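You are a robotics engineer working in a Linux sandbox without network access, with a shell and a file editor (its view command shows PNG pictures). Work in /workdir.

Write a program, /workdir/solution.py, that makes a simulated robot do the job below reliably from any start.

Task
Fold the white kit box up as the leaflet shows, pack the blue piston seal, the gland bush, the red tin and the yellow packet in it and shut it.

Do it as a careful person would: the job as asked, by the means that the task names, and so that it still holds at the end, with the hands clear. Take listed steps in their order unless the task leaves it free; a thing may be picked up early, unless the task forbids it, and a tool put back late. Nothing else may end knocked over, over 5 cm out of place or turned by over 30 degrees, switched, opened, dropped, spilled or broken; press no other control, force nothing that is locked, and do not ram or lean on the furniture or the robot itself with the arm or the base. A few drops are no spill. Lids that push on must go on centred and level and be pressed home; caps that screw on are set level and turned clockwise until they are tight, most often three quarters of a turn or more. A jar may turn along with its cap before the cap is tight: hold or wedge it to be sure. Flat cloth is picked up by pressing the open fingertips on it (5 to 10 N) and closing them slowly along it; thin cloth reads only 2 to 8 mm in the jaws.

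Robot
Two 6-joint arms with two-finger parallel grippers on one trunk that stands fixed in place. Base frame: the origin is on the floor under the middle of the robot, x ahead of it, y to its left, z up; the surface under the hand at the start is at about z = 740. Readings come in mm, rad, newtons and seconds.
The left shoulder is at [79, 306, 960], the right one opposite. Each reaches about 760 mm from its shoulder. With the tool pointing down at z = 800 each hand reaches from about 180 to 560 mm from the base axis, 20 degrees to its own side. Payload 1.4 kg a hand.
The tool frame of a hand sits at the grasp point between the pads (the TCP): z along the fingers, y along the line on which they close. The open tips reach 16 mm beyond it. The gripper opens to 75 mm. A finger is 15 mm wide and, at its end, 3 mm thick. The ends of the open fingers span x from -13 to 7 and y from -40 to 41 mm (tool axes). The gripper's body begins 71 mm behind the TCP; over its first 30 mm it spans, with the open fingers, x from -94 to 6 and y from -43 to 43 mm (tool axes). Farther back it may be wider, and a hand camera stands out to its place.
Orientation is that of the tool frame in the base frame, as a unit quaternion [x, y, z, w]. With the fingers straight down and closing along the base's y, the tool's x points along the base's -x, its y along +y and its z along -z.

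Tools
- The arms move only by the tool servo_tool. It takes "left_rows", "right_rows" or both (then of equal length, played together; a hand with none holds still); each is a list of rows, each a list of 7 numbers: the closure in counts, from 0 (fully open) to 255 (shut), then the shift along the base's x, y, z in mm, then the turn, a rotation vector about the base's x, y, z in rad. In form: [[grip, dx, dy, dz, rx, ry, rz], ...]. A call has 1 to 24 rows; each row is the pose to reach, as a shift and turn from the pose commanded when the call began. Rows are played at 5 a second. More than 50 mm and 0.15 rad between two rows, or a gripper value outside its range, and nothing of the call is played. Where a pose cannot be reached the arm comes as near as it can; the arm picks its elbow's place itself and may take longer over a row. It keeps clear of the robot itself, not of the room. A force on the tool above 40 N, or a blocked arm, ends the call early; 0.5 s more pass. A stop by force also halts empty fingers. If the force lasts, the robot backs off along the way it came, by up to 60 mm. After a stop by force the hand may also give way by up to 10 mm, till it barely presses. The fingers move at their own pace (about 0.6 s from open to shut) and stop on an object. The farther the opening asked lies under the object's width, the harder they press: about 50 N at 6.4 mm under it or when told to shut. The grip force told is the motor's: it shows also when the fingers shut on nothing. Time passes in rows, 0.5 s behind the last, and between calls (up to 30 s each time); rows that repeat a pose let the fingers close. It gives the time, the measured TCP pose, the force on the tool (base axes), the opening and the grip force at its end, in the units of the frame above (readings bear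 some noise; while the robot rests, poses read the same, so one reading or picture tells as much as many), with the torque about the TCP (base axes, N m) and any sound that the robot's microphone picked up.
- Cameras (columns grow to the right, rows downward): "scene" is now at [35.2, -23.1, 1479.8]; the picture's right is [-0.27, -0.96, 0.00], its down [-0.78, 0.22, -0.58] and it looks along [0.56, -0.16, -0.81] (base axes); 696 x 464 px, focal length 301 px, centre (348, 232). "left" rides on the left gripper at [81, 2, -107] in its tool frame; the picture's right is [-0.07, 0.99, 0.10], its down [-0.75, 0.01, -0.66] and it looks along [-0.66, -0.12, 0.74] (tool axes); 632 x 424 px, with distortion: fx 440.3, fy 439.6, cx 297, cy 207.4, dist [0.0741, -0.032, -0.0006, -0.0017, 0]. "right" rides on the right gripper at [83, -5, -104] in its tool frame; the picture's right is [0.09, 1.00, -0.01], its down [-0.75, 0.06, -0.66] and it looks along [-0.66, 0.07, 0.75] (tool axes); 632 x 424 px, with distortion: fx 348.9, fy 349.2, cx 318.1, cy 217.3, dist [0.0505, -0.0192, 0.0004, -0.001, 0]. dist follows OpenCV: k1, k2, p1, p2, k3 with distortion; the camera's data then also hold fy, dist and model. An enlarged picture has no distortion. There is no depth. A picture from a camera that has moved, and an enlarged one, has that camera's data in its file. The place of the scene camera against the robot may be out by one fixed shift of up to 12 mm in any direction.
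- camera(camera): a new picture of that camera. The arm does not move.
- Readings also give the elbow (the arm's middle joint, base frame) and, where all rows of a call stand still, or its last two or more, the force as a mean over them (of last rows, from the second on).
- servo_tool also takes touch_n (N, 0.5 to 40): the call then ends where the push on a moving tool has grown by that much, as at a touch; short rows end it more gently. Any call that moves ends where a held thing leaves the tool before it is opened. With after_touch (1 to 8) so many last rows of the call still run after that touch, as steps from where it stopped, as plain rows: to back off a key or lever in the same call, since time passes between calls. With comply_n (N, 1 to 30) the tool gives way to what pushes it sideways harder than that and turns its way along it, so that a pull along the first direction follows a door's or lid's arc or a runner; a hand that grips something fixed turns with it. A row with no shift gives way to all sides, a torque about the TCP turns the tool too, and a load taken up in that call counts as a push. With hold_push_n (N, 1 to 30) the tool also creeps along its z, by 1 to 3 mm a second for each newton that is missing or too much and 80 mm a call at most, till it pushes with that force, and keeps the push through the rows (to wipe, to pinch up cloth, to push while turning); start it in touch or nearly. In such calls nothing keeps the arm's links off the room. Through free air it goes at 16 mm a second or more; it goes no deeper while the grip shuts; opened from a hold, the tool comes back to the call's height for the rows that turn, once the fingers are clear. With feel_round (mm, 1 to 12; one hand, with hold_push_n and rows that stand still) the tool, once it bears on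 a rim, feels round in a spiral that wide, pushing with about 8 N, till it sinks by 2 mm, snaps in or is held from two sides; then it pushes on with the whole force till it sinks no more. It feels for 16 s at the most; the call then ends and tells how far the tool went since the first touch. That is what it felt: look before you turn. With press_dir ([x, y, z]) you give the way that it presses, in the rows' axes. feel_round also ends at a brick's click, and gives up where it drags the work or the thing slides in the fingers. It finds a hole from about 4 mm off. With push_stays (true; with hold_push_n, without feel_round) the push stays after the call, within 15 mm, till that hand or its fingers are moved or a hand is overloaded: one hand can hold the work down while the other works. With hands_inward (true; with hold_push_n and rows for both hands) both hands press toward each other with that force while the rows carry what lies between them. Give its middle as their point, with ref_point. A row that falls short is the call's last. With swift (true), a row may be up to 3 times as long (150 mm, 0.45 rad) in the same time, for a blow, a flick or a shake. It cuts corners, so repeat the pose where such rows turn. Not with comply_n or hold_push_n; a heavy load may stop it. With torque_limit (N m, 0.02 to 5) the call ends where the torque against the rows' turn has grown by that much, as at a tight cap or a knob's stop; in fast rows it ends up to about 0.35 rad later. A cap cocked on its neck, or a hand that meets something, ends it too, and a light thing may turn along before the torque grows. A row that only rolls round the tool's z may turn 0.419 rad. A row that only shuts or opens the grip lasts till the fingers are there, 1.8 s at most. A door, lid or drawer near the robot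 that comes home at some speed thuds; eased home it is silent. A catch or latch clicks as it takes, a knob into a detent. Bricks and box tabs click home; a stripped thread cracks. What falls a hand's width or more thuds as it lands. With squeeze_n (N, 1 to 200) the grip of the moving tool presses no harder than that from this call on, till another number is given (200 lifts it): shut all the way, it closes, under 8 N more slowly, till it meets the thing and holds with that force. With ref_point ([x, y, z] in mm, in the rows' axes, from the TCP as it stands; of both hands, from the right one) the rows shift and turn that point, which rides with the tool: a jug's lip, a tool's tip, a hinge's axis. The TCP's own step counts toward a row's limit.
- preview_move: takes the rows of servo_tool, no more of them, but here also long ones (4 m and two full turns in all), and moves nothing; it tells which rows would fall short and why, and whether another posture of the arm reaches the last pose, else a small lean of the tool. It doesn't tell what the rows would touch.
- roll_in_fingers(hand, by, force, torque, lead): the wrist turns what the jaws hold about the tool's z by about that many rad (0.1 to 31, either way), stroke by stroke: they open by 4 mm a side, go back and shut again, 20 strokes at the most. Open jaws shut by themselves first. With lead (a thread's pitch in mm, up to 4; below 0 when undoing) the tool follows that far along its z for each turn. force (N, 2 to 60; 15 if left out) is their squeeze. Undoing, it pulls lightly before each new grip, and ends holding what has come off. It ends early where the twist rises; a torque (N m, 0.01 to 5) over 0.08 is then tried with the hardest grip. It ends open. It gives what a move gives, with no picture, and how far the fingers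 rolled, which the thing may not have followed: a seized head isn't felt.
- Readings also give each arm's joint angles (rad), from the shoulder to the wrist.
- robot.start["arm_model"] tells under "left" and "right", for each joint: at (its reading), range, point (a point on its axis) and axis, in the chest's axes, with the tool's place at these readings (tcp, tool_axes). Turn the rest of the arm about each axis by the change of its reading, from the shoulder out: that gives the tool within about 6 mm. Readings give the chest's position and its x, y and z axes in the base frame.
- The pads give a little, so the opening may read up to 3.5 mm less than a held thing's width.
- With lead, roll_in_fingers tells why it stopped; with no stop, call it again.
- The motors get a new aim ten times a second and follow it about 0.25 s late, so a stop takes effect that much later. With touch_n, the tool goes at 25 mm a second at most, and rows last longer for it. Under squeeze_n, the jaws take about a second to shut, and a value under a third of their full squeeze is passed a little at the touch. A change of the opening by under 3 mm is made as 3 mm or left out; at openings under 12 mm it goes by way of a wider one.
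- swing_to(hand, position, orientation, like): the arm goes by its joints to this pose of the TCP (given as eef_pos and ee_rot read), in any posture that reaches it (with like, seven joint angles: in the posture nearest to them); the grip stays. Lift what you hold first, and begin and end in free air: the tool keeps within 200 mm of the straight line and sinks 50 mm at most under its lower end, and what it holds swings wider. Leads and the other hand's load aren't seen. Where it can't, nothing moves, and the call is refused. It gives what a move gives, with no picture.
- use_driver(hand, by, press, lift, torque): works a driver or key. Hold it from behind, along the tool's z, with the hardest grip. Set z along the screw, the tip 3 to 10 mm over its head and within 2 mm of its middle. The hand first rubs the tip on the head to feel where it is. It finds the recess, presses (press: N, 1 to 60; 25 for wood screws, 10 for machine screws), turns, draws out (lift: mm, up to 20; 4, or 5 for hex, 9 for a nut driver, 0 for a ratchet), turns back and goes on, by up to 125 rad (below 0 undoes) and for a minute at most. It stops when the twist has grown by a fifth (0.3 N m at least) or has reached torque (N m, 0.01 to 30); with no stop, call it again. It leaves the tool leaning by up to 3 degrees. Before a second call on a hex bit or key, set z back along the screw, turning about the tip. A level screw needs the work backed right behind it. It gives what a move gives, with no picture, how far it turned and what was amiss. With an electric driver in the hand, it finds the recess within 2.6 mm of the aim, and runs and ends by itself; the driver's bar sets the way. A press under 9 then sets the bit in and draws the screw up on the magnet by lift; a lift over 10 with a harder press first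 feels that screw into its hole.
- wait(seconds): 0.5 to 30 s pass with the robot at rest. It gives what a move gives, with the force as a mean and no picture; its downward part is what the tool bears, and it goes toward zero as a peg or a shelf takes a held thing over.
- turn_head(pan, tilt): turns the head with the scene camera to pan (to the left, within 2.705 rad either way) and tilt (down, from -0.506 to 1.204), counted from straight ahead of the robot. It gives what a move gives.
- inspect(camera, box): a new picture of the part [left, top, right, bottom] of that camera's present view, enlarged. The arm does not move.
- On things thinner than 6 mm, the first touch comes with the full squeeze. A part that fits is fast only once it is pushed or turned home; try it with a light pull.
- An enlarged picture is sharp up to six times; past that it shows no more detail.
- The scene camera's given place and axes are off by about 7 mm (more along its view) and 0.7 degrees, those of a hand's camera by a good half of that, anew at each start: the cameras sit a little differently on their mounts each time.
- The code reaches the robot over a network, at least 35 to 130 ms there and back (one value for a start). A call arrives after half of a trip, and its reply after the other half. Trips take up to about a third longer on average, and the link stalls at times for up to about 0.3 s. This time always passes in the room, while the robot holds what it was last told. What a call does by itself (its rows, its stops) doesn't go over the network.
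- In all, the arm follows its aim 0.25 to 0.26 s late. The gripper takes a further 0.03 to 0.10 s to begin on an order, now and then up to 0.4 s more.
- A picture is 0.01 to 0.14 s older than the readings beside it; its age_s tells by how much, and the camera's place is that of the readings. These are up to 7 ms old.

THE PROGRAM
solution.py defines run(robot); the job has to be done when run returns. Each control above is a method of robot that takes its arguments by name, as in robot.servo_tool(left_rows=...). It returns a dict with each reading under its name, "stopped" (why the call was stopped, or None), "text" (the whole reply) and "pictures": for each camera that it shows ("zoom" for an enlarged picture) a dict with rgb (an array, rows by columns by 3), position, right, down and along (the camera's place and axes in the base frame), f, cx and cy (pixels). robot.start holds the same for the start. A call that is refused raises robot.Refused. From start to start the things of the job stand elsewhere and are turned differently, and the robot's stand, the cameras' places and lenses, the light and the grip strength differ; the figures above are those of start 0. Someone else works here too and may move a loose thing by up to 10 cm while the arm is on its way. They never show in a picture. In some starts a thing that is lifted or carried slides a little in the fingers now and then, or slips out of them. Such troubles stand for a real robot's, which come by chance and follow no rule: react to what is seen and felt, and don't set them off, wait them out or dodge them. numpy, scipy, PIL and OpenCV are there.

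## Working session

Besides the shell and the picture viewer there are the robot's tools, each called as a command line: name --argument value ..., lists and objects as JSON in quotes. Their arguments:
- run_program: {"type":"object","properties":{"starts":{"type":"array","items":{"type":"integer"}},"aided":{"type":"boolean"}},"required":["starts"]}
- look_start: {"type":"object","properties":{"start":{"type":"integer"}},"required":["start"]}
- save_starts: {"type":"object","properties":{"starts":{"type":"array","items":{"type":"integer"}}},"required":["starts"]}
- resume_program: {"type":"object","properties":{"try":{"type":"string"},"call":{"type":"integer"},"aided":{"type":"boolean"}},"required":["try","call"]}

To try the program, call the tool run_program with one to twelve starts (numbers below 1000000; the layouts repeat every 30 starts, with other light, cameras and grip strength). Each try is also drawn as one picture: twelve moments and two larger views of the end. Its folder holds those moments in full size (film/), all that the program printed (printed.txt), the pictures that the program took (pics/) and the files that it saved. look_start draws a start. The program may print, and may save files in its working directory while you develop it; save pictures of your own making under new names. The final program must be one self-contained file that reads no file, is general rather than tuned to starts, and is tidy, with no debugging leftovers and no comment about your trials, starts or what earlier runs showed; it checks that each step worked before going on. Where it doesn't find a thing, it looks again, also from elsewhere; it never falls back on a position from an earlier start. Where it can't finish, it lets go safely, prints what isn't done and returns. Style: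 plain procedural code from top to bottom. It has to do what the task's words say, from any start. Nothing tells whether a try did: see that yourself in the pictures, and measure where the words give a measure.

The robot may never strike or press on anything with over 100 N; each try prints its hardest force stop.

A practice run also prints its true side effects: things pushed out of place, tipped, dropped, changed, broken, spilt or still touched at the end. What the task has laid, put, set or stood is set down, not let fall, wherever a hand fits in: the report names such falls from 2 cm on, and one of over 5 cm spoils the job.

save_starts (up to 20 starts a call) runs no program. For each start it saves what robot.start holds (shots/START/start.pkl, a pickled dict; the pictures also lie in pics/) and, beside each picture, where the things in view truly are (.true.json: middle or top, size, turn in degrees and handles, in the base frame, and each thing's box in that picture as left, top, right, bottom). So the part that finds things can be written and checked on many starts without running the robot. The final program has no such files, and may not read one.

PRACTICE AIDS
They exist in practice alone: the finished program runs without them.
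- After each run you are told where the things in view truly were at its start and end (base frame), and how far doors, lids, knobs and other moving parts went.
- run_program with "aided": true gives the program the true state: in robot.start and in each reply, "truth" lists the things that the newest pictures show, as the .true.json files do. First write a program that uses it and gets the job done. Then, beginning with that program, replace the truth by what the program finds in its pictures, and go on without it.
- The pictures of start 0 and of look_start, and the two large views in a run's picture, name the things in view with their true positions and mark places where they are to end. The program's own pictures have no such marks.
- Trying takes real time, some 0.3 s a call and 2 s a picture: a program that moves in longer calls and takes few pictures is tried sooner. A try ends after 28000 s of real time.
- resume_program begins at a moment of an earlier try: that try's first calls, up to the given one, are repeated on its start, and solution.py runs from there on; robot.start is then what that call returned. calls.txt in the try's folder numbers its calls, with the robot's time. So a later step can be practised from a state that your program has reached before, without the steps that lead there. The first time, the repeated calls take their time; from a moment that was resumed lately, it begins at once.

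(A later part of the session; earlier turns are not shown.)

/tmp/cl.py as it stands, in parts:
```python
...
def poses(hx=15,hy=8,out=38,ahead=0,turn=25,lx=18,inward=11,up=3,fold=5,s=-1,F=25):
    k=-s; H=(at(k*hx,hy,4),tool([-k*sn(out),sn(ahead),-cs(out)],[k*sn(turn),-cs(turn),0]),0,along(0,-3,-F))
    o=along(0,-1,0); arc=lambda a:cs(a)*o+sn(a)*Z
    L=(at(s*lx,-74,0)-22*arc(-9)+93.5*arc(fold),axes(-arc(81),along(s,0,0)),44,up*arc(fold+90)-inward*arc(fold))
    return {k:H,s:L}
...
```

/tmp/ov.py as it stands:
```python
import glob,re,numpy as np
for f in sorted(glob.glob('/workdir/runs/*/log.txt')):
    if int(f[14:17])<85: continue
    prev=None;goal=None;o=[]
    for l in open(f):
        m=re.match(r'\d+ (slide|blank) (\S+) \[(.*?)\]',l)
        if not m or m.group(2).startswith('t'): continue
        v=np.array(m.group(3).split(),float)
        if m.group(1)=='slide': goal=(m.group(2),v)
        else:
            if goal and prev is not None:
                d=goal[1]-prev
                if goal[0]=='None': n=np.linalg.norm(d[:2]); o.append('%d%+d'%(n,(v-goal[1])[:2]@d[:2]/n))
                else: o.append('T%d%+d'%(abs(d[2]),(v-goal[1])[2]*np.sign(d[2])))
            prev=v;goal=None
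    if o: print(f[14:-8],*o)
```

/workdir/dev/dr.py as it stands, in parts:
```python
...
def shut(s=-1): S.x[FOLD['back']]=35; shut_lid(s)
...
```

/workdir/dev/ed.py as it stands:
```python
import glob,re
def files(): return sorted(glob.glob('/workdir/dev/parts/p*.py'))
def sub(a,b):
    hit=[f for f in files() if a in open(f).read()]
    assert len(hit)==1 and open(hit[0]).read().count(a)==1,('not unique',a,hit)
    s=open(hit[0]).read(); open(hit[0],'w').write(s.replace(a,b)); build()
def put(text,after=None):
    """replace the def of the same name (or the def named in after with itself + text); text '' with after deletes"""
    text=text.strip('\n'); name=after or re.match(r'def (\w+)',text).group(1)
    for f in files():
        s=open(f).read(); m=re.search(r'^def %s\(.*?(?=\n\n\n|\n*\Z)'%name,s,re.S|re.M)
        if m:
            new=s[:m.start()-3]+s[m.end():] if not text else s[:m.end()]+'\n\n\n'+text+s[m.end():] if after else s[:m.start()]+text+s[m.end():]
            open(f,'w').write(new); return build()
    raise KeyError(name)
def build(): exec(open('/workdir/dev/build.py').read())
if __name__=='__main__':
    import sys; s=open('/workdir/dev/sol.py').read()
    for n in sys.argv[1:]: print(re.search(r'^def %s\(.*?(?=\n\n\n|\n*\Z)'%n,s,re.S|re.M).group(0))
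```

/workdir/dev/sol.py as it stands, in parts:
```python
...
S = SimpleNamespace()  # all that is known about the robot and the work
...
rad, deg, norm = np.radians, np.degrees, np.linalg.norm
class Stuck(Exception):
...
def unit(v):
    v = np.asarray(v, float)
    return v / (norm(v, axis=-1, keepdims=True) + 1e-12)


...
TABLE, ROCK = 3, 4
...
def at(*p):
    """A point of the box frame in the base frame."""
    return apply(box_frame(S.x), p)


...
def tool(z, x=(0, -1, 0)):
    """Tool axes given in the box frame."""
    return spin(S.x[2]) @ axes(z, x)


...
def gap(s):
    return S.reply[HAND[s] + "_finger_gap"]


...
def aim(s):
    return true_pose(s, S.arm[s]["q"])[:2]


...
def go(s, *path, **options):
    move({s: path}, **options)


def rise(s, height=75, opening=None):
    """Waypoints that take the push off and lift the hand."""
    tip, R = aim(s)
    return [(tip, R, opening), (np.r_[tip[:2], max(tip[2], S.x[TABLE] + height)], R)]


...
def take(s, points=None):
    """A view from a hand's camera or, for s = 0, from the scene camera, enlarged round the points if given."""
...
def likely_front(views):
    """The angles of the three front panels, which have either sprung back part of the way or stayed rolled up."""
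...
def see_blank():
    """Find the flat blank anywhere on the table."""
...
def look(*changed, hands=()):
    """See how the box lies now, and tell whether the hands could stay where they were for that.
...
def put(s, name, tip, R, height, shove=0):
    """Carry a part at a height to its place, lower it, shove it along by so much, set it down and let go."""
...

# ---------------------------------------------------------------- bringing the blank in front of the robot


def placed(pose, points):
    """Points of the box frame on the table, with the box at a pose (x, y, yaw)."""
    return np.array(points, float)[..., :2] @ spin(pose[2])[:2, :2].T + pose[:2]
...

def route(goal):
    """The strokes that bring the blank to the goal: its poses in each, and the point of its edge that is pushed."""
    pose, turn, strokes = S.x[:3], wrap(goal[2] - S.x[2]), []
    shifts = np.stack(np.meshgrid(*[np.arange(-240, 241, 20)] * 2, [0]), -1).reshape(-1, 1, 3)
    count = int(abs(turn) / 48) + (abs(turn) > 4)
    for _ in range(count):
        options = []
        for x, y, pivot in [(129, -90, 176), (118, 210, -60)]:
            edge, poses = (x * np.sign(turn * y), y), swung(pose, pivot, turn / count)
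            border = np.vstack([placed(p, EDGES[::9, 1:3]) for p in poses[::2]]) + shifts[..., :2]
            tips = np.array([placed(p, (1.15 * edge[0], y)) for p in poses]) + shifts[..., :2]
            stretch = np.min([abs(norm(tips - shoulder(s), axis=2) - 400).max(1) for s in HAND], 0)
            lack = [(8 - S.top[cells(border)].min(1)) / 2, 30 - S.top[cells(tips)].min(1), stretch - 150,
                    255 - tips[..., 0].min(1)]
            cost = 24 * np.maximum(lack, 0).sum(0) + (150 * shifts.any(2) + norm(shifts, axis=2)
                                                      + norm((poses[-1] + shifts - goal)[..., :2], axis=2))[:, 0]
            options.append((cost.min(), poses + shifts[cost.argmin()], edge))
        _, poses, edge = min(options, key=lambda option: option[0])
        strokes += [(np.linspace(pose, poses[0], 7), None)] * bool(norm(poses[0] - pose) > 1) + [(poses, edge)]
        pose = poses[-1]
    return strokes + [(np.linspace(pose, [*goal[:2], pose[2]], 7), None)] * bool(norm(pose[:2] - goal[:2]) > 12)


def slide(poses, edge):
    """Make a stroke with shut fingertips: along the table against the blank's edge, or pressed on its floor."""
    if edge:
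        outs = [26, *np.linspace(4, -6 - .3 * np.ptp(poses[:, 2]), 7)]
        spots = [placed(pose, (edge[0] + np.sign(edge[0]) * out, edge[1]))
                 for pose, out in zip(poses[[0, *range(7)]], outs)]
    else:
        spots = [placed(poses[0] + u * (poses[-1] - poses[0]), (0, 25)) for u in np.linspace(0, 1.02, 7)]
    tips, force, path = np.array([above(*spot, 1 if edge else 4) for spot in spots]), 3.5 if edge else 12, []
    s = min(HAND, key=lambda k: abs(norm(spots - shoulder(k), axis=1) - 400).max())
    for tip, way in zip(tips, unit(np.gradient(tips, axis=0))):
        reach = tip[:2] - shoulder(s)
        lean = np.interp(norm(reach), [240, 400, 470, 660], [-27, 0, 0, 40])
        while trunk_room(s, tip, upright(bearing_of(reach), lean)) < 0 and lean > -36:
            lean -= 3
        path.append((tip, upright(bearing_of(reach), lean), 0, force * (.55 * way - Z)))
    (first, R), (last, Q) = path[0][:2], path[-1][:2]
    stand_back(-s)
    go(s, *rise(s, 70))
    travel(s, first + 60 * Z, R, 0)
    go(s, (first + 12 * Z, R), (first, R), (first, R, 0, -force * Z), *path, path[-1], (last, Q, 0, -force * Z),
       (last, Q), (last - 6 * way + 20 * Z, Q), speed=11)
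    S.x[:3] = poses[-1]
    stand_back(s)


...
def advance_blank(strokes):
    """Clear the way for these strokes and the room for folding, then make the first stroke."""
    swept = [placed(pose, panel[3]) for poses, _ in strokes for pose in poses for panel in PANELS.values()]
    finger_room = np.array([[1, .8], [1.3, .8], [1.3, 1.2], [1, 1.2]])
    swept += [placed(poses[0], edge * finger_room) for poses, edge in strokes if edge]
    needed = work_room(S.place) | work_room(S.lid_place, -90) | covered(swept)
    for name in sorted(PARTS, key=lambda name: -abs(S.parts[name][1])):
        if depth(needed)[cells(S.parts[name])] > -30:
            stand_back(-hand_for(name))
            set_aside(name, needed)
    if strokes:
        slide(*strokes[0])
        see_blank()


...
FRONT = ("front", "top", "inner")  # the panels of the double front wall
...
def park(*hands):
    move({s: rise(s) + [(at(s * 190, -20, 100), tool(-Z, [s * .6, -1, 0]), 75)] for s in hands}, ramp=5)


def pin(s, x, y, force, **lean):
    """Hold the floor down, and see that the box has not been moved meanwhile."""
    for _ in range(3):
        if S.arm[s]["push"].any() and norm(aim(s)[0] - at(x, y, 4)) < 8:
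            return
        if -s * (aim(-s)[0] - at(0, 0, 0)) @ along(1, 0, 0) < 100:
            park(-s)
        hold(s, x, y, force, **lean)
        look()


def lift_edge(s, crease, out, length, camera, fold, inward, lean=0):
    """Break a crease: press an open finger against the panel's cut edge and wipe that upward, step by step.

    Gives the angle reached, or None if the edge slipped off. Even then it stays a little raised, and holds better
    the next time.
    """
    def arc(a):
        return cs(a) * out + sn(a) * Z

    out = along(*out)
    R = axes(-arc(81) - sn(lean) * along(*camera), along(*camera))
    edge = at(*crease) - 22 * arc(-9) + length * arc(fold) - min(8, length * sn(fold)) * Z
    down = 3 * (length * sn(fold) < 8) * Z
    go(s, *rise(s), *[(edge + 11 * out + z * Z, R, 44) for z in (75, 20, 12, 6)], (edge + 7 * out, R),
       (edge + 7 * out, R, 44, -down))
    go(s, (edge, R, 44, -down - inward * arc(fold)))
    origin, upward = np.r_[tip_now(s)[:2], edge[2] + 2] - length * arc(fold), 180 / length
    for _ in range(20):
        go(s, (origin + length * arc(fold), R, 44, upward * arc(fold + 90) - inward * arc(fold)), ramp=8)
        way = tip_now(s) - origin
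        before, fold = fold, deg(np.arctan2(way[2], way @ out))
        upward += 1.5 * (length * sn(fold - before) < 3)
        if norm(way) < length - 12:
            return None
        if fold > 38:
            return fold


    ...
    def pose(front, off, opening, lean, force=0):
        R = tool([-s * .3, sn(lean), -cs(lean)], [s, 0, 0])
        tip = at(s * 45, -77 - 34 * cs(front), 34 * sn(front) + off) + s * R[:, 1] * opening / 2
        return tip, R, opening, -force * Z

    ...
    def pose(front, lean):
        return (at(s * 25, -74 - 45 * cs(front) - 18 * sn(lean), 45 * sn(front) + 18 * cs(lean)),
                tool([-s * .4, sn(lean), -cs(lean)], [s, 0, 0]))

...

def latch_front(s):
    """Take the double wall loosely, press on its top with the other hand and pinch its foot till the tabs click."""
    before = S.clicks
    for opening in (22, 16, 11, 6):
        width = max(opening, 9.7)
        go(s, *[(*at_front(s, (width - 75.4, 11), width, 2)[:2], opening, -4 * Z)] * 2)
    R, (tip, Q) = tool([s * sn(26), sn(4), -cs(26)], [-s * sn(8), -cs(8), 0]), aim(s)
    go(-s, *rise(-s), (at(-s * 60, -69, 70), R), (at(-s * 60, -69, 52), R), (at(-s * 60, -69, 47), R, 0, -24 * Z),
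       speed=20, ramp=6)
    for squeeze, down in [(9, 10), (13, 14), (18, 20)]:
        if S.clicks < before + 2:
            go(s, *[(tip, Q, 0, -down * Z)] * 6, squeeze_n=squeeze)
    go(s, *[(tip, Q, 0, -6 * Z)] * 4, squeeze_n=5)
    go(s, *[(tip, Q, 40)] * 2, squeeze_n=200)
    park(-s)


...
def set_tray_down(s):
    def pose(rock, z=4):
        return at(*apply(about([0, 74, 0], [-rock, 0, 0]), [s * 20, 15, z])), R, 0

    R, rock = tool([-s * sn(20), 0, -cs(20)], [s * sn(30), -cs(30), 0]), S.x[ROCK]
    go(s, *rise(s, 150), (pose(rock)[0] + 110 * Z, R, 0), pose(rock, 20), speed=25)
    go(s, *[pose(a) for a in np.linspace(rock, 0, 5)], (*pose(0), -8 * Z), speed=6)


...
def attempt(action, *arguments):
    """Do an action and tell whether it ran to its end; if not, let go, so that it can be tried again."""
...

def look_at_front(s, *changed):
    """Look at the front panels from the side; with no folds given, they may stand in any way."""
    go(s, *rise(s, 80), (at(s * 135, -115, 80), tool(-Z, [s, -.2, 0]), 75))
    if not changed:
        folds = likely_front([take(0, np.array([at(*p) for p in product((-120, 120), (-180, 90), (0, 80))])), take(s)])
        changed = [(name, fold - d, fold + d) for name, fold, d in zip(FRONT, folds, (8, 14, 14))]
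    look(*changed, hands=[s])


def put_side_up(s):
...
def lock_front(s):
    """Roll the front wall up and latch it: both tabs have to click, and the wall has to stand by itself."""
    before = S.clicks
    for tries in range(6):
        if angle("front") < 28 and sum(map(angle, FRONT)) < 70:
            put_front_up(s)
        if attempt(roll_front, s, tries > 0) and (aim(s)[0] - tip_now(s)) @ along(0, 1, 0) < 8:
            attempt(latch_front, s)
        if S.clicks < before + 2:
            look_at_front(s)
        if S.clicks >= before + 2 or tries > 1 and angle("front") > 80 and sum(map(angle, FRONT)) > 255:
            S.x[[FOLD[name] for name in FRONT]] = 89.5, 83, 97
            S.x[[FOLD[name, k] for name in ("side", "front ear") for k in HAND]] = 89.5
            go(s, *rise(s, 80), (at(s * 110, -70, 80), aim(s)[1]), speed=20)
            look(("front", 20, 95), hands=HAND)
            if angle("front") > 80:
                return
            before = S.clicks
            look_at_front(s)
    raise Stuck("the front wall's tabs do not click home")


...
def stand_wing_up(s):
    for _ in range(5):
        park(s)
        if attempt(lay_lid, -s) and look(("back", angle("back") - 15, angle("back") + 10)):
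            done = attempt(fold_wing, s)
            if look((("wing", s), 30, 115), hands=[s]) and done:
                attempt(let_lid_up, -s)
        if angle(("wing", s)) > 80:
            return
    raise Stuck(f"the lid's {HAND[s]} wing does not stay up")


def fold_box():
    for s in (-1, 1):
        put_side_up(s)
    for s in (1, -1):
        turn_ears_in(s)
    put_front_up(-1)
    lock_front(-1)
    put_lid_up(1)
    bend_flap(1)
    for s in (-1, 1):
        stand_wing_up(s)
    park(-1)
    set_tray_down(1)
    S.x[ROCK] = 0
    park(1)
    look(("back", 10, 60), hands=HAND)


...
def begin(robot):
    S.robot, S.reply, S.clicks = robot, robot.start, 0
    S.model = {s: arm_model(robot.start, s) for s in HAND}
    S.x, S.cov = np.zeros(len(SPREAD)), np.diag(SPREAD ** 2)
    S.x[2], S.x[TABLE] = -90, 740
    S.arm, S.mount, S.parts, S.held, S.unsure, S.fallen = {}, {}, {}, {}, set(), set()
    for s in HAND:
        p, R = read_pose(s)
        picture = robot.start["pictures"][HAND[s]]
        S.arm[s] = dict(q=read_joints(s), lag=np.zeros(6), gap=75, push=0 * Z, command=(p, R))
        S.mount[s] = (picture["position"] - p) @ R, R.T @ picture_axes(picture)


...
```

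```bash
cd /workdir/dev && cat > /tmp/e2.py <<'E'
from ed import *
put('''def insist(action, *arguments):
    """Do an action that nothing should hinder; if it is stopped, let go and do it once more."""
    if not attempt(action, *arguments):
        action(*arguments)''', after='attempt')
put('''def leave_front(s, place, R, opening, speed):
    go(s, *rise(s, 80), (at(*place, 80), R, opening), speed=speed)''', after='latch_front')
put('''def look_at_front(s, *changed):
    """Look at the front panels from the side; with no folds given, they may stand in any way, even in the jaws."""
    if not changed:
        attempt(go, s, *[(*aim(s), min(75, gap(s) + 20))] * 3)
    insist(leave_front, s, (s * 135, -115), tool(-Z, [s, -.2, 0]), 75, 40)
    if not changed:
        folds = likely_front([take(0, np.array([at(*p) for p in product((-120, 120), (-180, 90), (0, 80))])), take(s)])
        changed = [(name, fold - d, fold + d) for name, fold, d in zip(FRONT, folds, (8, 14, 14))]
    look(*changed, hands=[s])''')
sub("""            go(s, *rise(s, 80), (at(s * 110, -70, 80), aim(s)[1]), speed=20)
""","""            insist(leave_front, s, (s * 110, -70), aim(s)[1], None, 20)
""")
sub("""        park(s)
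        if attempt(lay_lid""","""        insist(park, s)
        if attempt(lay_lid""")
sub("""    park(-1)
    set_tray_down(1)
    S.x[ROCK] = 0
    park(1)
""","""    insist(set_tray_down, 1)
""")
sub("""    go(s, *rise(s, 150), (pose(rock)[0] + 110 * Z, R, 0), pose(rock, 20), speed=25)
    go(s, *[pose(a) for a in np.linspace(rock, 0, 5)], (*pose(0), -8 * Z), speed=6)
""","""    park(-s)
    go(s, *rise(s, 150), (pose(rock)[0] + 110 * Z, R, 0), pose(rock, 20), speed=25)
    go(s, *[pose(a) for a in np.linspace(rock, 0, 5)], (*pose(0), -8 * Z), speed=6)
    S.x[ROCK] = 0
    park(s)
""")
sub("def route(goal):","def route(goal, slack):")
sub("(abs(turn) > 4)","(abs(turn) > 4 * slack)")
sub("""    return strokes + [(np.linspace(pose, [*goal[:2], pose[2]], 7), None)] * bool(norm(pose[:2] - goal[:2]) > 12)""",
"""    if norm(pose[:2] - goal[:2]) > 12 * slack:
        strokes.append((np.linspace(pose, [*goal[:2], pose[2]], 7), None))
    return strokes""")
sub("""    for _ in range(20):
        strokes = route(S.place)
""","""    for tries in range(24):
        strokes = route(S.place, np.clip(tries / 8, 1, 2))
""")
sub("force * (.55 * way - Z)))","force * ((DRAG if edge else S.drag) * way - Z)))")
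sub("""    if strokes:
        slide(*strokes[0])
        see_blank()
""","""    for poses, edge in strokes[:1]:
        slide(poses, edge)
        see_blank()
        if not edge:
            too_far = (S.x[:2] - poses[-1, :2]) @ unit(poses[-1, :2] - poses[0, :2])
            S.drag = np.clip(S.drag - too_far / 60, .1, DRAG)
""")
sub("""bringing the blank in front of the robot

""","""bringing the blank in front of the robot

DRAG = .55  # the largest share of a downward push that is needed to slide the card under it

""")
sub("S.robot, S.reply, S.clicks = robot, robot.start, 0","S.robot, S.reply, S.clicks, S.drag = robot, robot.start, 0, DRAG")
E
PYTHONPATH=. python3 /tmp/e2.py; cd ..; diff dev/cand_120.py dev/sol.py | grep -c '^[<>]'; awk 'length>120' dev/sol.py; cat dev/full.py; grep -n "route\|set_tray_down\|look_at_front" dev/dv.py; sed -n '/bringing the blank in front/,+8p' dev/sol.py
```

```text
53
import sys; sys.path.insert(0,'/workdir/dev')
import sol,dv
from dv import *
def run(robot): main(robot,go)
def go():
    table_hooks(); fold_hooks(); lift_hooks(); sol.run(S.robot)
# ---------------------------------------------------------------- bringing the blank in front of the robot

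DRAG = .55  # the largest share of a downward push that is needed to slide the card under it


def placed(pose, points):
    """Points of the box frame on the table, with the box at a pose (x, y, yaw)."""
    return np.array(points, float)[..., :2] @ spin(pose[2])[:2, :2].T + pose[:2]
```

```bash
cd /workdir && cp dev/sol.py dev/cand_125.py && cp dev/full.py solution.py
```

```text
(no output)
```

run_program --starts '[170,173,174,175,176,178,179,180,181,182]' --aided true

```text
start 170: the program ran to its end; ended at 859 s after 930 calls; force stops 0; side effects: none; picture: runs/125_start170/film.png
truly, at the start (base frame, mm): white kit box middle [472.0, -26.0, 749.0], turned -118.0 degrees; blue piston seal middle [434.0, 179.0, 757.0], turned -121.0 degrees; white kit box inside top [474.0, -27.0, 751.0], turned -118.0 degrees; gland bush middle [535.0, -256.0, 756.0], turned 63.0 degrees; red tin middle [524.0, 199.0, 757.0], turned 107.0 degrees; yellow packet middle [427.0, -255.0, 756.0], turned -110.0 degrees; white kit box left front ear middle [437.0, 117.0, 749.0], turned to -0.0 degrees (shut 90.0, open 0.0)
truly, at the end (base frame, mm): white kit box middle [349.0, -51.0, 749.0], turned -89.0 degrees; white kit box inside top [351.0, -51.0, 751.0], turned -89.0 degrees; white kit box right side middle [351.0, -138.0, 772.0], turned to 89.8 degrees (shut 90.0, open 0.0)
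truly, parts that move: white kit box left front ear turns from 90 (shut) to 0 (open) degrees: -0 at the start, -75 to 172 on the way, 89.6 at the end; white kit box right side turns from 90 (shut) to 0 (open) degrees: 0 at the start, 0 to 160.8 on the way, 89.8 at the end; white kit box right front ear turns from 90 (shut) to 0 (open) degrees: -0 at the start, -77.9 to 172 on the way, 89.6 at the end; white kit box right back ear turns from 90 (shut) to 0 (open) degrees: 0 at the start, -77.9 to 172 on the way, 89.6 at the end; white kit box inner wall turns from 90 (shut) to 0 (open) degrees: 0 at the start, -7.7 to 101.5 on the way, 92.3 at the end; white kit box wall top turns from 90 (shut) to 0 (open) degrees: -0 at the start, -0 to 97.8 on the way, 86.7 at the end; white kit box right lid wing turns from 90 (shut) to 0 (open) degrees: 0 at the start, 0 to 172 on the way, 93.7 at the end; white kit box front wall turns from 90 (shut) to 0 (open) degrees: -0 at the start, -0 to 90.6 on the way, 89.4 at the end

start 173: the program ran to its end; ended at 804 s after 912 calls; force stops 0; side effects: none; picture: runs/125_start173/film.png
truly, at the start (base frame, mm): white kit box middle [424.0, 54.0, 739.0], turned -146.0 degrees; blue piston seal middle [240.0, 243.0, 746.0], turned 177.0 degrees; white kit box inside top [425.0, 53.0, 740.0], turned -146.0 degrees; gland bush middle [301.0, -307.0, 746.0], turned 90.0 degrees; red tin middle [413.0, 280.0, 746.0], turned 40.0 degrees; yellow packet middle [341.0, -161.0, 747.0], turned -153.0 degrees; white kit box inner wall middle [341.0, 177.0, 739.0], turned to 0.0 degrees (shut 90.0, open 0.0); white kit box wall top middle [356.0, 156.0, 739.0], turned to -0.0 degrees (shut 90.0, open 0.0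); white kit box front wall middle [370.0, 135.0, 739.0], turned to -0.0 degrees (shut 90.0, open 0.0); white kit box left front ear middle [459.0, 197.0, 739.0], turned to -0.0 degrees (shut 90.0, open 0.0); white kit box right front ear middle [278.0, 76.0, 739.0], turned to -0.0 degrees (shut 90.0, open 0.0); white kit box left side middle [515.0, 115.0, 739.0], turned to 0.0 degrees (shut 90.0, open 0.0); white kit box right side middle [333.0, -7.0, 739.0], turned to 0.0 degrees (shut 90.0, open 0.0); white kit box right back ear middle [387.0, -86.0, 739.0], turned to 0.0 degrees (shut 90.0, open 0.0); white kit box back wall middle [478.0, -26.0, 739.0], turned to -0.0 degrees (shut 90.0, open 0.0); white kit box left back ear middle [568.0, 35.0, 739.0], turned to 0.0 degrees (shut 90.0, open 0.0)
truly, at the end (base frame, mm): white kit box middle [330.0, -7.0, 739.0], turned -85.0 degrees; white kit box inside top [331.0, -7.0, 740.0], turned -85.0 degrees
truly, parts that move: white kit box inner wall turns from 90 (shut) to 0 (open) degrees: 0 at the start, -5.2 to 109.1 on the way, 94.1 at the end; white kit box wall top turns from 90 (shut) to 0 (open) degrees: -0 at the start, -0 to 97.7 on the way, 85 at the end; white kit box front wall turns from 90 (shut) to 0 (open) degrees: -0 at the start, -0.1 to 90.6 on the way, 89.4 at the end; white kit box left front ear turns from 90 (shut) to 0 (open) degrees: -0 at the start, -76.6 to 172 on the way, 89.6 at the end; white kit box right front ear turns from 90 (shut) to 0 (open) degrees: -0 at the start, -78.9 to 172 on the way, 89.6 at the end; white kit box left side turns from 90 (shut) to 0 (open) degrees: 0 at the start, 0 to 160.4 on the way, 90.6 at the end; white kit box right side turns from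 90 (shut) to 0 (open) degrees: 0 at the start, 0 to 161.4 on the way, 90.1 at the end; white kit box right back ear turns from 90 (shut) to 0 (open) degrees: 0 at the start, -78.9 to 172 on the way, 89.4 at the end

start 174: the program ran to its end; ended at 899 s after 946 calls; force stops 0; side effects: none; picture: runs/125_start174/film.png
truly, at the start (base frame, mm): white kit box middle [436.0, 140.0, 737.0], turned -72.0 degrees; blue piston seal middle [426.0, 407.0, 745.0], turned -107.0 degrees; white kit box inside top [438.0, 141.0, 739.0], turned -72.0 degrees; gland bush middle [540.0, -82.0, 745.0], turned 10.0 degrees; red tin middle [683.0, -3.0, 745.0], turned 155.0 degrees; yellow packet middle [521.0, 332.0, 745.0], turned 76.0 degrees; white kit box left front ear middle [309.0, 214.0, 737.0], turned to -0.0 degrees (shut 90.0, open 0.0); white kit box left side middle [403.0, 244.0, 737.0], turned to 0.0 degrees (shut 90.0, open 0.0); white kit box front wall middle [344.0, 111.0, 737.0], turned to -0.0 degrees (shut 90.0, open 0.0); white kit box wall top middle [319.0, 103.0, 737.0], turned to -0.0 degrees (shut 90.0, open 0.0); white kit box inner wall middle [295.0, 95.0, 737.0], turned to 0.0 degrees (shut 90.0, open 0.0); white kit box left back ear middle [495.0, 273.0, 737.0], turned to 0.0 degrees (shut 90.0, open 0.0); white kit box back wall middle [529.0, 170.0, 737.0], turned to -0.0 degrees (shut 90.0, open 0.0); white kit box right front ear middle [375.0, 6.0, 737.0], turned to -0.0 degrees (shut 90.0, open 0.0); white kit box right side middle [469.0, 36.0, 737.0], turned to 0.0 degrees (shut 90.0, open 0.0); white kit box left lid wing middle [589.0, 292.0, 737.0], turned to 0.0 degrees (shut 90.0, open 0.0)
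truly, at the end (base frame, mm): white kit box middle [340.0, 12.0, 737.0], turned -88.0 degrees; white kit box inside top [342.0, 12.0, 739.0], turned -88.0 degrees
truly, parts that move: white kit box left front ear turns from 90 (shut) to 0 (open) degrees: -0 at the start, -77.7 to 172 on the way, 89.6 at the end; white kit box left side turns from 90 (shut) to 0 (open) degrees: 0 at the start, 0 to 160.7 on the way, 91.4 at the end; white kit box front wall turns from 90 (shut) to 0 (open) degrees: -0 at the start, -0 to 90.5 on the way, 89.4 at the end; white kit box wall top turns from 90 (shut) to 0 (open) degrees: -0 at the start, -0.3 to 97.8 on the way, 85.6 at the end; white kit box inner wall turns from 90 (shut) to 0 (open) degrees: 0 at the start, -7.3 to 108.4 on the way, 93.5 at the end; white kit box left back ear turns from 90 (shut) to 0 (open) degrees: 0 at the start, -77.6 to 172 on the way, 89.5 at the end; white kit box back wall turns from 90 (shut) to 0 (open) degrees: -0 at the start, -0.9 to 90.5 on the way, 89.1 at the end; white kit box right front ear turns from 90 (shut) to 0 (open) degrees: -0 at the start, -78.9 to 172 on the way, 89.6 at the end

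start 175: the program ran to its end; ended at 886 s after 921 calls; force stops 0; side effects: none; picture: runs/125_start175/film.png
truly, at the start (base frame, mm): white kit box middle [433.0, -24.0, 734.0], turned -99.0 degrees; blue piston seal middle [372.0, 281.0, 741.0], turned -113.0 degrees; white kit box inside top [434.0, -25.0, 735.0], turned -99.0 degrees; gland bush middle [211.0, -367.0, 741.0], turned -80.0 degrees; red tin middle [239.0, 223.0, 741.0], turned 117.0 degrees; yellow packet middle [290.0, -177.0, 741.0], turned -10.0 degrees; white kit box left front ear middle [351.0, 98.0, 734.0], turned to -0.0 degrees (shut 90.0, open 0.0); white kit box right front ear middle [318.0, -117.0, 734.0], turned to -0.0 degrees (shut 90.0, open 0.0); white kit box left side middle [449.0, 83.0, 734.0], turned to 0.0 degrees (shut 90.0, open 0.0); white kit box right side middle [416.0, -132.0, 734.0], turned to 0.0 degrees (shut 90.0, open 0.0); white kit box wall top middle [311.0, -6.0, 734.0], turned to -0.0 degrees (shut 90.0, open 0.0); white kit box front wall middle [337.0, -10.0, 734.0], turned to -0.0 degrees (shut 90.0, open 0.0); white kit box inner wall middle [286.0, -2.0, 734.0], turned to 0.0 degrees (shut 90.0, open 0.0); white kit box left back ear middle [544.0, 69.0, 734.0], turned to 0.0 degrees (shut 90.0, open 0.0); white kit box right back ear middle [511.0, -147.0, 734.0], turned to 0.0 degrees (shut 90.0, open 0.0); white kit box back wall middle [528.0, -39.0, 734.0], turned to -0.0 degrees (shut 90.0, open 0.0)
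truly, at the end (base frame, mm): white kit box middle [336.0, -30.0, 734.0], turned -87.0 degrees; white kit box inside top [337.0, -30.0, 735.0], turned -87.0 degrees
truly, parts that move: white kit box left front ear turns from 90 (shut) to 0 (open) degrees: -0 at the start, -78.5 to 172 on the way, 89.6 at the end; white kit box right front ear turns from 90 (shut) to 0 (open) degrees: -0 at the start, -78.8 to 172 on the way, 89.6 at the end; white kit box left side turns from 90 (shut) to 0 (open) degrees: 0 at the start, 0 to 160.9 on the way, 91.1 at the end; white kit box right side turns from 90 (shut) to 0 (open) degrees: 0 at the start, 0 to 161 on the way, 89.6 at the end; white kit box wall top turns from 90 (shut) to 0 (open) degrees: -0 at the start, -0 to 92.3 on the way, 82.4 at the end; white kit box front wall turns from 90 (shut) to 0 (open) degrees: -0 at the start, -0.1 to 90.6 on the way, 89.4 at the end; white kit box inner wall turns from 90 (shut) to 0 (open) degrees: 0 at the start, -2.5 to 110 on the way, 96.6 at the end; white kit box left back ear turns from 90 (shut) to 0 (open) degrees: 0 at the start, -78.4 to 172 on the way, 89.4 at the end

start 176: the program ran to its end; ended at 861 s after 936 calls; force stops 0; side effects: none; picture: runs/125_start176/film.png
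truly, at the start (base frame, mm): white kit box middle [349.0, -24.0, 734.0], turned -77.0 degrees; blue piston seal middle [304.0, 270.0, 741.0], turned 47.0 degrees; white kit box inside top [351.0, -23.0, 736.0], turned -77.0 degrees; gland bush middle [452.0, -175.0, 741.0], turned -73.0 degrees; red tin middle [375.0, 156.0, 742.0], turned -94.0 degrees; yellow packet middle [368.0, -263.0, 743.0], turned -96.0 degrees; white kit box right front ear middle [277.0, -152.0, 734.0], turned to -0.0 degrees (shut 90.0, open 0.0); white kit box right side middle [374.0, -130.0, 734.0], turned to 0.0 degrees (shut 90.0, open 0.0); white kit box front wall middle [255.0, -45.0, 734.0], turned to -0.0 degrees (shut 90.0, open 0.0); white kit box wall top middle [230.0, -51.0, 734.0], turned to -0.0 degrees (shut 90.0, open 0.0); white kit box inner wall middle [205.0, -57.0, 734.0], turned to -0.0 degrees (shut 90.0, open 0.0); white kit box left side middle [325.0, 83.0, 734.0], turned to 0.0 degrees (shut 90.0, open 0.0); white kit box right back ear middle [467.0, -108.0, 734.0], turned to 0.0 degrees (shut 90.0, open 0.0); white kit box back wall middle [443.0, -2.0, 734.0], turned to -0.0 degrees (shut 90.0, open 0.0); white kit box left front ear middle [228.0, 60.0, 734.0], turned to -0.0 degrees (shut 90.0, open 0.0); white kit box left back ear middle [418.0, 104.0, 734.0], turned to 0.0 degrees (shut 90.0, open 0.0)
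truly, at the end (base frame, mm): white kit box middle [331.0, -10.0, 734.0], turned -88.0 degrees; white kit box inside top [333.0, -10.0, 736.0], turned -88.0 degrees
truly, parts that move: white kit box right front ear turns from 90 (shut) to 0 (open) degrees: -0 at the start, -78.9 to 172 on the way, 89.6 at the end; white kit box right side turns from 90 (shut) to 0 (open) degrees: 0 at the start, 0 to 161.2 on the way, 90 at the end; white kit box front wall turns from 90 (shut) to 0 (open) degrees: -0 at the start, -0.1 to 90.6 on the way, 89.4 at the end; white kit box wall top turns from 90 (shut) to 0 (open) degrees: -0 at the start, -0.4 to 97.9 on the way, 87.2 at the end; white kit box inner wall turns from 90 (shut) to 0 (open) degrees: -0 at the start, -4.3 to 109.8 on the way, 91.9 at the end; white kit box left side turns from 90 (shut) to 0 (open) degrees: 0 at the start, 0 to 161.2 on the way, 91.6 at the end; white kit box right back ear turns from 90 (shut) to 0 (open) degrees: 0 at the start, -78.9 to 172 on the way, 89.5 at the end; white kit box back wall turns from 90 (shut) to 0 (open) degrees: -0 at the start, -1.2 to 90.5 on the way, 89.8 at the end

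start 178: the program ran to its end; ended at 939 s after 982 calls; force stops 0; side effects: none; picture: runs/125_start178/film.png
truly, at the start (base frame, mm): white kit box middle [477.0, -7.0, 744.0], turned -119.0 degrees; blue piston seal middle [497.0, -257.0, 750.0], turned -60.0 degrees; white kit box inside top [479.0, -7.0, 745.0], turned -119.0 degrees; gland bush middle [319.0, 165.0, 751.0], turned 27.0 degrees; red tin middle [390.0, -206.0, 750.0], turned -152.0 degrees; yellow packet middle [473.0, 305.0, 751.0], turned -69.0 degrees; white kit box right side middle [424.0, -102.0, 744.0], turned to 0.0 degrees (shut 90.0, open 0.0); white kit box right front ear middle [337.0, -53.0, 744.0], turned to -0.0 degrees (shut 90.0, open 0.0); white kit box right back ear middle [508.0, -149.0, 744.0], turned to 0.0 degrees (shut 90.0, open 0.0); white kit box inner wall middle [348.0, 66.0, 744.0], turned to 0.0 degrees (shut 90.0, open 0.0); white kit box wall top middle [370.0, 53.0, 744.0], turned to -0.0 degrees (shut 90.0, open 0.0); white kit box front wall middle [393.0, 41.0, 744.0], turned to -0.0 degrees (shut 90.0, open 0.0); white kit box left front ear middle [444.0, 137.0, 744.0], turned to -0.0 degrees (shut 90.0, open 0.0); white kit box right lid wing middle [595.0, -186.0, 744.0], turned to 0.0 degrees (shut 90.0, open 0.0); white kit box back wall middle [562.0, -54.0, 744.0], turned to -0.0 degrees (shut 90.0, open 0.0); white kit box left side middle [530.0, 89.0, 744.0], turned to 0.0 degrees (shut 90.0, open 0.0)
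truly, at the end (base frame, mm): white kit box middle [339.0, 30.0, 744.0], turned -89.0 degrees; white kit box inside top [341.0, 30.0, 745.0], turned -89.0 degrees
truly, parts that move: white kit box right side turns from 90 (shut) to 0 (open) degrees: 0 at the start, 0 to 160.8 on the way, 89.9 at the end; white kit box right front ear turns from 90 (shut) to 0 (open) degrees: -0 at the start, -78 to 172 on the way, 89.6 at the end; white kit box right back ear turns from 90 (shut) to 0 (open) degrees: 0 at the start, -78 to 172 on the way, 89.4 at the end; white kit box inner wall turns from 90 (shut) to 0 (open) degrees: 0 at the start, -7.4 to 109.7 on the way, 94.1 at the end; white kit box wall top turns from 90 (shut) to 0 (open) degrees: -0 at the start, -0 to 97.7 on the way, 85 at the end; white kit box front wall turns from 90 (shut) to 0 (open) degrees: -0 at the start, -0 to 90.6 on the way, 89.4 at the end; white kit box left front ear turns from 90 (shut) to 0 (open) degrees: -0 at the start, -78.5 to 172 on the way, 89.6 at the end; white kit box right lid wing turns from 90 (shut) to 0 (open) degrees: 0 at the start, -0.5 to 172 on the way, 93.2 at the end

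start 179: the program ran to its end; ended at 821 s after 908 calls; force stops 0; side effects: none; picture: runs/125_start179/film.png
truly, at the start (base frame, mm): white kit box middle [344.0, 98.0, 737.0], turned -95.0 degrees; blue piston seal middle [433.0, -125.0, 744.0], turned 14.0 degrees; white kit box inside top [345.0, 98.0, 738.0], turned -95.0 degrees; gland bush middle [354.0, 290.0, 744.0], turned 128.0 degrees; red tin middle [433.0, 451.0, 744.0], turned -1.0 degrees; yellow packet middle [328.0, -226.0, 744.0], turned -88.0 degrees; white kit box left side middle [354.0, 206.0, 737.0], turned to 0.0 degrees (shut 90.0, open 0.0); white kit box right front ear middle [235.0, -2.0, 737.0], turned to -0.0 degrees (shut 90.0, open 0.0); white kit box right side middle [334.0, -11.0, 737.0], turned to 0.0 degrees (shut 90.0, open 0.0); white kit box left front ear middle [255.0, 215.0, 737.0], turned to -0.0 degrees (shut 90.0, open 0.0); white kit box left back ear middle [449.0, 197.0, 737.0], turned to 0.0 degrees (shut 90.0, open 0.0); white kit box front wall middle [247.0, 107.0, 737.0], turned to -0.0 degrees (shut 90.0, open 0.0); white kit box wall top middle [222.0, 109.0, 737.0], turned to -0.0 degrees (shut 90.0, open 0.0); white kit box right back ear middle [429.0, -19.0, 737.0], turned to 0.0 degrees (shut 90.0, open 0.0); white kit box back wall middle [440.0, 89.0, 737.0], turned to -0.0 degrees (shut 90.0, open 0.0); white kit box inner wall middle [196.0, 111.0, 737.0], turned to 0.0 degrees (shut 90.0, open 0.0)
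truly, at the end (base frame, mm): white kit box middle [336.0, -18.0, 737.0], turned -88.0 degrees; white kit box inside top [338.0, -18.0, 738.0], turned -88.0 degrees
truly, parts that move: white kit box left side turns from 90 (shut) to 0 (open) degrees: 0 at the start, 0 to 161.1 on the way, 89.9 at the end; white kit box right front ear turns from 90 (shut) to 0 (open) degrees: -0 at the start, -78 to 172 on the way, 89.6 at the end; white kit box right side turns from 90 (shut) to 0 (open) degrees: 0 at the start, 0 to 160.8 on the way, 91.7 at the end; white kit box left front ear turns from 90 (shut) to 0 (open) degrees: -0 at the start, -78.9 to 172 on the way, 89.6 at the end; white kit box left back ear turns from 90 (shut) to 0 (open) degrees: 0 at the start, -78.8 to 172 on the way, 89.4 at the end; white kit box front wall turns from 90 (shut) to 0 (open) degrees: -0 at the start, -0.1 to 90.5 on the way, 89.4 at the end; white kit box wall top turns from 90 (shut) to 0 (open) degrees: -0 at the start, -0 to 96.2 on the way, 86.4 at the end; white kit box right back ear turns from 90 (shut) to 0 (open) degrees: 0 at the start, -77.9 to 172 on the way, 89.5 at the end

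start 180: the program ran to its end; ended at 1033 s after 1125 calls; force stops 0; side effects: none; picture: runs/125_start180/film.png
truly, at the start (base frame, mm): white kit box middle [483.0, -205.0, 741.0], turned 46.0 degrees; blue piston seal middle [273.0, -408.0, 748.0], turned 144.0 degrees; white kit box inside top [481.0, -204.0, 743.0], turned 46.0 degrees; gland bush middle [595.0, 189.0, 749.0], turned 157.0 degrees; red tin middle [376.0, 134.0, 749.0], turned -165.0 degrees; yellow packet middle [263.0, -309.0, 750.0], turned -35.0 degrees; white kit box left back ear middle [338.0, -216.0, 741.0], turned to 0.0 degrees (shut 90.0, open 0.0); white kit box left side middle [406.0, -283.0, 741.0], turned to 0.0 degrees (shut 90.0, open 0.0); white kit box left lid wing middle [277.0, -142.0, 741.0], turned to 0.0 degrees (shut 90.0, open 0.0); white kit box left front ear middle [478.0, -352.0, 741.0], turned to -0.0 degrees (shut 90.0, open 0.0); white kit box back wall middle [413.0, -137.0, 741.0], turned to -0.0 degrees (shut 90.0, open 0.0); white kit box lid middle [348.0, -73.0, 741.0], turned to 0.0 degrees (shut 90.0, open 0.0); white kit box front wall middle [552.0, -272.0, 741.0], turned to -0.0 degrees (shut 90.0, open 0.0); white kit box wall top middle [570.0, -291.0, 741.0], turned to -0.0 degrees (shut 90.0, open 0.0); white kit box inner wall middle [589.0, -308.0, 741.0], turned to 0.0 degrees (shut 90.0, open 0.0); white kit box lid flap middle [286.0, -13.0, 741.0], turned to 0.0 degrees (shut 90.0, open 0.0)
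truly, at the end (base frame, mm): white kit box middle [345.0, -25.0, 741.0], turned -90.0 degrees; white kit box inside top [347.0, -25.0, 743.0], turned -90.0 degrees
truly, parts that move: white kit box left back ear turns from 90 (shut) to 0 (open) degrees: 0 at the start, -78.2 to 172 on the way, 89.4 at the end; white kit box left side turns from 90 (shut) to 0 (open) degrees: 0 at the start, 0 to 160.9 on the way, 90.2 at the end; white kit box left lid wing turns from 90 (shut) to 0 (open) degrees: 0 at the start, 0 to 172 on the way, 94.6 at the end; white kit box left front ear turns from 90 (shut) to 0 (open) degrees: -0 at the start, -78.3 to 172 on the way, 89.6 at the end; white kit box back wall turns from 90 (shut) to 0 (open) degrees: -0 at the start, -0.9 to 90.5 on the way, 90 at the end; white kit box lid turns from 90 (shut) to 0 (open) degrees: 0 at the start, -1.2 to 95.4 on the way, 95.3 at the end; white kit box front wall turns from 90 (shut) to 0 (open) degrees: -0 at the start, -0 to 90.6 on the way, 89.4 at the end; white kit box wall top turns from 90 (shut) to 0 (open) degrees: -0 at the start, -0 to 97.8 on the way, 85.1 at the end

start 181: the program ran to its end; ended at 841 s after 960 calls; force stops 1, the hardest at 40 N; side effects: none; picture: runs/125_start181/film.png
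truly, at the start (base frame, mm): white kit box middle [375.0, 127.0, 735.0], turned -125.0 degrees; blue piston seal middle [511.0, -131.0, 742.0], turned 153.0 degrees; white kit box inside top [376.0, 126.0, 737.0], turned -125.0 degrees; gland bush middle [295.0, -61.0, 743.0], turned 22.0 degrees; red tin middle [409.0, 330.0, 743.0], turned -101.0 degrees; yellow packet middle [342.0, 415.0, 743.0], turned -92.0 degrees; white kit box left front ear middle [356.0, 273.0, 735.0], turned to -0.0 degrees (shut 90.0, open 0.0); white kit box wall top middle [275.0, 197.0, 735.0], turned to -0.0 degrees (shut 90.0, open 0.0); white kit box inner wall middle [254.0, 212.0, 735.0], turned to 0.0 degrees (shut 90.0, open 0.0); white kit box front wall middle [296.0, 182.0, 735.0], turned to -0.0 degrees (shut 90.0, open 0.0); white kit box left side middle [438.0, 216.0, 735.0], turned to 0.0 degrees (shut 90.0, open 0.0); white kit box left back ear middle [516.0, 161.0, 735.0], turned to 0.0 degrees (shut 90.0, open 0.0); white kit box right front ear middle [231.0, 94.0, 735.0], turned to -0.0 degrees (shut 90.0, open 0.0); white kit box back wall middle [454.0, 71.0, 735.0], turned to -0.0 degrees (shut 90.0, open 0.0); white kit box right side middle [312.0, 37.0, 735.0], turned to 0.0 degrees (shut 90.0, open 0.0); white kit box left lid wing middle [588.0, 98.0, 735.0], turned to 0.0 degrees (shut 90.0, open 0.0)
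truly, at the end (base frame, mm): white kit box middle [338.0, -11.0, 735.0], turned -91.0 degrees; white kit box inside top [339.0, -11.0, 737.0], turned -91.0 degrees
truly, parts that move: white kit box left front ear turns from 90 (shut) to 0 (open) degrees: -0 at the start, -78.6 to 172 on the way, 89.6 at the end; white kit box wall top turns from 90 (shut) to 0 (open) degrees: -0 at the start, -0.6 to 97.8 on the way, 84.5 at the end; white kit box inner wall turns from 90 (shut) to 0 (open) degrees: 0 at the start, -3.9 to 110.1 on the way, 94.5 at the end; white kit box front wall turns from 90 (shut) to 0 (open) degrees: -0 at the start, -0 to 90.6 on the way, 89.4 at the end; white kit box left side turns from 90 (shut) to 0 (open) degrees: 0 at the start, 0 to 161 on the way, 91.1 at the end; white kit box left back ear turns from 90 (shut) to 0 (open) degrees: 0 at the start, -78.5 to 172 on the way, 89.4 at the end; white kit box right front ear turns from 90 (shut) to 0 (open) degrees: -0 at the start, -78.9 to 172 on the way, 89.6 at the end; white kit box back wall turns from 90 (shut) to 0 (open) degrees: -0 at the start, -1 to 90.5 on the way, 90.1 at the end

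start 182: the program ran to its end; ended at 777 s after 865 calls; force stops 0; side effects: none; picture: runs/125_start182/film.png
truly, at the start (base frame, mm): white kit box middle [435.0, 24.0, 741.0], turned -105.0 degrees; blue piston seal middle [628.0, -249.0, 748.0], turned -105.0 degrees; white kit box inside top [437.0, 23.0, 742.0], turned -105.0 degrees; gland bush middle [371.0, 238.0, 749.0], turned -74.0 degrees; red tin middle [526.0, 227.0, 748.0], turned -72.0 degrees; yellow packet middle [407.0, -253.0, 748.0], turned -59.0 degrees; white kit box left front ear middle [368.0, 155.0, 741.0], turned to -0.0 degrees (shut 90.0, open 0.0); white kit box left side middle [464.0, 129.0, 741.0], turned to 0.0 degrees (shut 90.0, open 0.0); white kit box wall top middle [317.0, 56.0, 741.0], turned to -0.0 degrees (shut 90.0, open 0.0); white kit box inner wall middle [292.0, 62.0, 741.0], turned to 0.0 degrees (shut 90.0, open 0.0); white kit box front wall middle [342.0, 49.0, 741.0], turned to -0.0 degrees (shut 90.0, open 0.0); white kit box left back ear middle [556.0, 104.0, 741.0], turned to 0.0 degrees (shut 90.0, open 0.0); white kit box right front ear middle [311.0, -56.0, 741.0], turned to -0.0 degrees (shut 90.0, open 0.0); white kit box back wall middle [528.0, -2.0, 741.0], turned to -0.0 degrees (shut 90.0, open 0.0); white kit box right side middle [406.0, -82.0, 741.0], turned to 0.0 degrees (shut 90.0, open 0.0); white kit box left lid wing middle [645.0, 69.0, 741.0], turned to 0.0 degrees (shut 90.0, open 0.0)
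truly, at the end (base frame, mm): white kit box middle [327.0, -2.0, 741.0], turned -84.0 degrees; white kit box inside top [329.0, -2.0, 742.0], turned -84.0 degrees
truly, parts that move: white kit box left front ear turns from 90 (shut) to 0 (open) degrees: -0 at the start, -78.2 to 172 on the way, 89.6 at the end; white kit box left side turns from 90 (shut) to 0 (open) degrees: 0 at the start, 0 to 160.8 on the way, 91.5 at the end; white kit box wall top turns from 90 (shut) to 0 (open) degrees: -0 at the start, -0 to 97.9 on the way, 88.5 at the end; white kit box inner wall turns from 90 (shut) to 0 (open) degrees: 0 at the start, -4.4 to 109.3 on the way, 90.6 at the end; white kit box front wall turns from 90 (shut) to 0 (open) degrees: -0 at the start, -0 to 90.6 on the way, 89.3 at the end; white kit box left back ear turns from 90 (shut) to 0 (open) degrees: 0 at the start, -78.1 to 172 on the way, 89.5 at the end; white kit box right front ear turns from 90 (shut) to 0 (open) degrees: -0 at the start, -78.9 to 172 on the way, 89.6 at the end; white kit box back wall turns from 90 (shut) to 0 (open) degrees: -0 at the start, -0.8 to 90.5 on the way, 87.6 at the end
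```

```bash
cd /workdir && cp dev/sol.py solution.py && cat > dev/nm.py <<'E'
"""near misses: how often each action ran beyond its usual count, and what was printed"""
import sys,glob,re,collections,os
usual=dict(slide=4,lift_side=4,fold_side=2,fold_ears=2,lift_front=2,crease_top=1,raise_front=1,roll_front=1,latch_front=1,tip_box=1,raise_lid=1,take_lid=0,twist_wings=1,twist_flap=1,lay_lid=2,fold_wing=2,shut_lid=1)
for f in sorted(sum([glob.glob('/workdir/runs/%03d_start*/log.txt'%int(r)) for r in sys.argv[1:]],[])):
    c=collections.Counter(); P=[]
    for l in open(f):
        m=re.match(r'\d+ (\w+) ',l)
        if m: c[m.group(1)]+=1
        if l.startswith('PRINT'): P.append(l[6:].strip().replace('The box is folded, packed and shut.','OK').replace(' is not in the jaws',' lost')[:90])
    print(f[14:-8],{k:c[k] for k in usual if c[k]>usual[k]},'|'.join(P))
E
python3 dev/nm.py 92 96 121 123 125; python3 /tmp/ov.py | tail -10; grep -c . runs/125_start181/log.txt; cut -d' ' -f2 runs/125_start181/log.txt | sort | uniq -c | sort -rn | awk '{printf "%s:%s ", $2, $1}'
```

```text
092_start52 {} OK
092_start53 {'slide': 5} OK
092_start54 {'slide': 5} OK
092_start56 {} carry_in: stopped in row 5 (left hand): the force on the tool passed its limit at 40 N (th|OK
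092_start57 {} carry_in: the red tin lost|carry_in: the yellow packet lost|OK
092_start58 {'slide': 6} advance_blank: the gland bush lost|OK
092_start59 {} carry_in: the yellow packet lost|carry_in: stopped in row 5 (right hand): the force on the tool passed its limit at 40 N (t|OK
092_start63 {} OK
092_start69 {} OK
092_start73 {} OK
092_start74 {'slide': 5} carry_in: the yellow packet is not where it was seen|Gave up because the yellow packet cannot be found. Not done: pack the yellow packet, shut 
092_start78 {} OK
096_start61 {} OK
096_start62 {} carry_in: the blue piston seal lost|OK
096_start64 {'slide': 10} advance_blank: the gland bush lost|OK
096_start65 {'roll_front': 6} latch_front: stopped in row 3 (left hand): the held thing left the tool; the commanded pos|Gave up because the front wall's tabs do not click home. Not done: fold the box, pack the 
096_start67 {'slide': 6} advance_blank: the gland bush lost|OK
096_start68 {} OK
096_start70 {} OK
096_start71 {} advance_blank: the red tin lost|OK
096_start72 {'slide': 6} OK
096_start75 {} carry_in: the blue piston seal lost|OK
096_start79 {} OK
096_start85 {} fold_wing: stopped in row 3 (left hand): the force on the tool passed its limit at 40 N (t|OK
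121_start156 {'slide': 6} OK
121_start177 {} OK
121_start183 {'slide': 5} OK
121_start186 {'slide': 5} OK
121_start216 {'slide': 5, 'roll_front': 4} advance_blank: the red tin lost|advance_blank: the red tin lost|OK
123_start164 {} OK
123_start170 {'slide': 20} Gave up because the blank does not slide to its place. Not done: fold the box, pack the bl
123_start172 {} OK
125_start170 {} OK
125_start173 {} OK
125_start174 {} OK
125_start175 {} carry_in: the blue piston seal lost|OK
125_start176 {} OK
125_start178 {'slide': 6} advance_blank: the gland bush lost|OK
125_start179 {} advance_blank: the blue piston seal lost|OK
125_start180 {'slide': 11} OK
125_start181 {'slide': 5} fold_wing: stopped in row 3 (left hand): the force on the tool passed its limit at 40 N (t|OK
125_start182 {} OK
125_start170 T20-2 14+20 20-16 16+10
125_start173 T25-5 T30-3 29+5
125_start174 T18-2 181-9 T6+0 37+0
125_start175 36+5
125_start176 41+10 T18-3 42-13 13+6
125_start178 44-8 T21-2 125-21 44-4 T6-1 23+5
125_start179 125+1
125_start180 27+17 T37+0 134-25 44+2 T36+0 63+2 T36-3 152-9 T42-4 T4+0 86+7
125_start181 61+8 T29-3 29-7 T4-1 25+0
125_start182 36+1 T9-1 24+1
83
look:32 put:6 pick:6 close:6 blank:6 slide:5 12:3 10:2 twist_wings:1 twist_flap:1 tip_box:1 shut_lid:1 roll_front:1 raise_lid:1 place:1 make_room:1 fold_wing::1 end:1 calibrate:1 The:1 634:1 534:1 526:1 13:1 11:1 
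```

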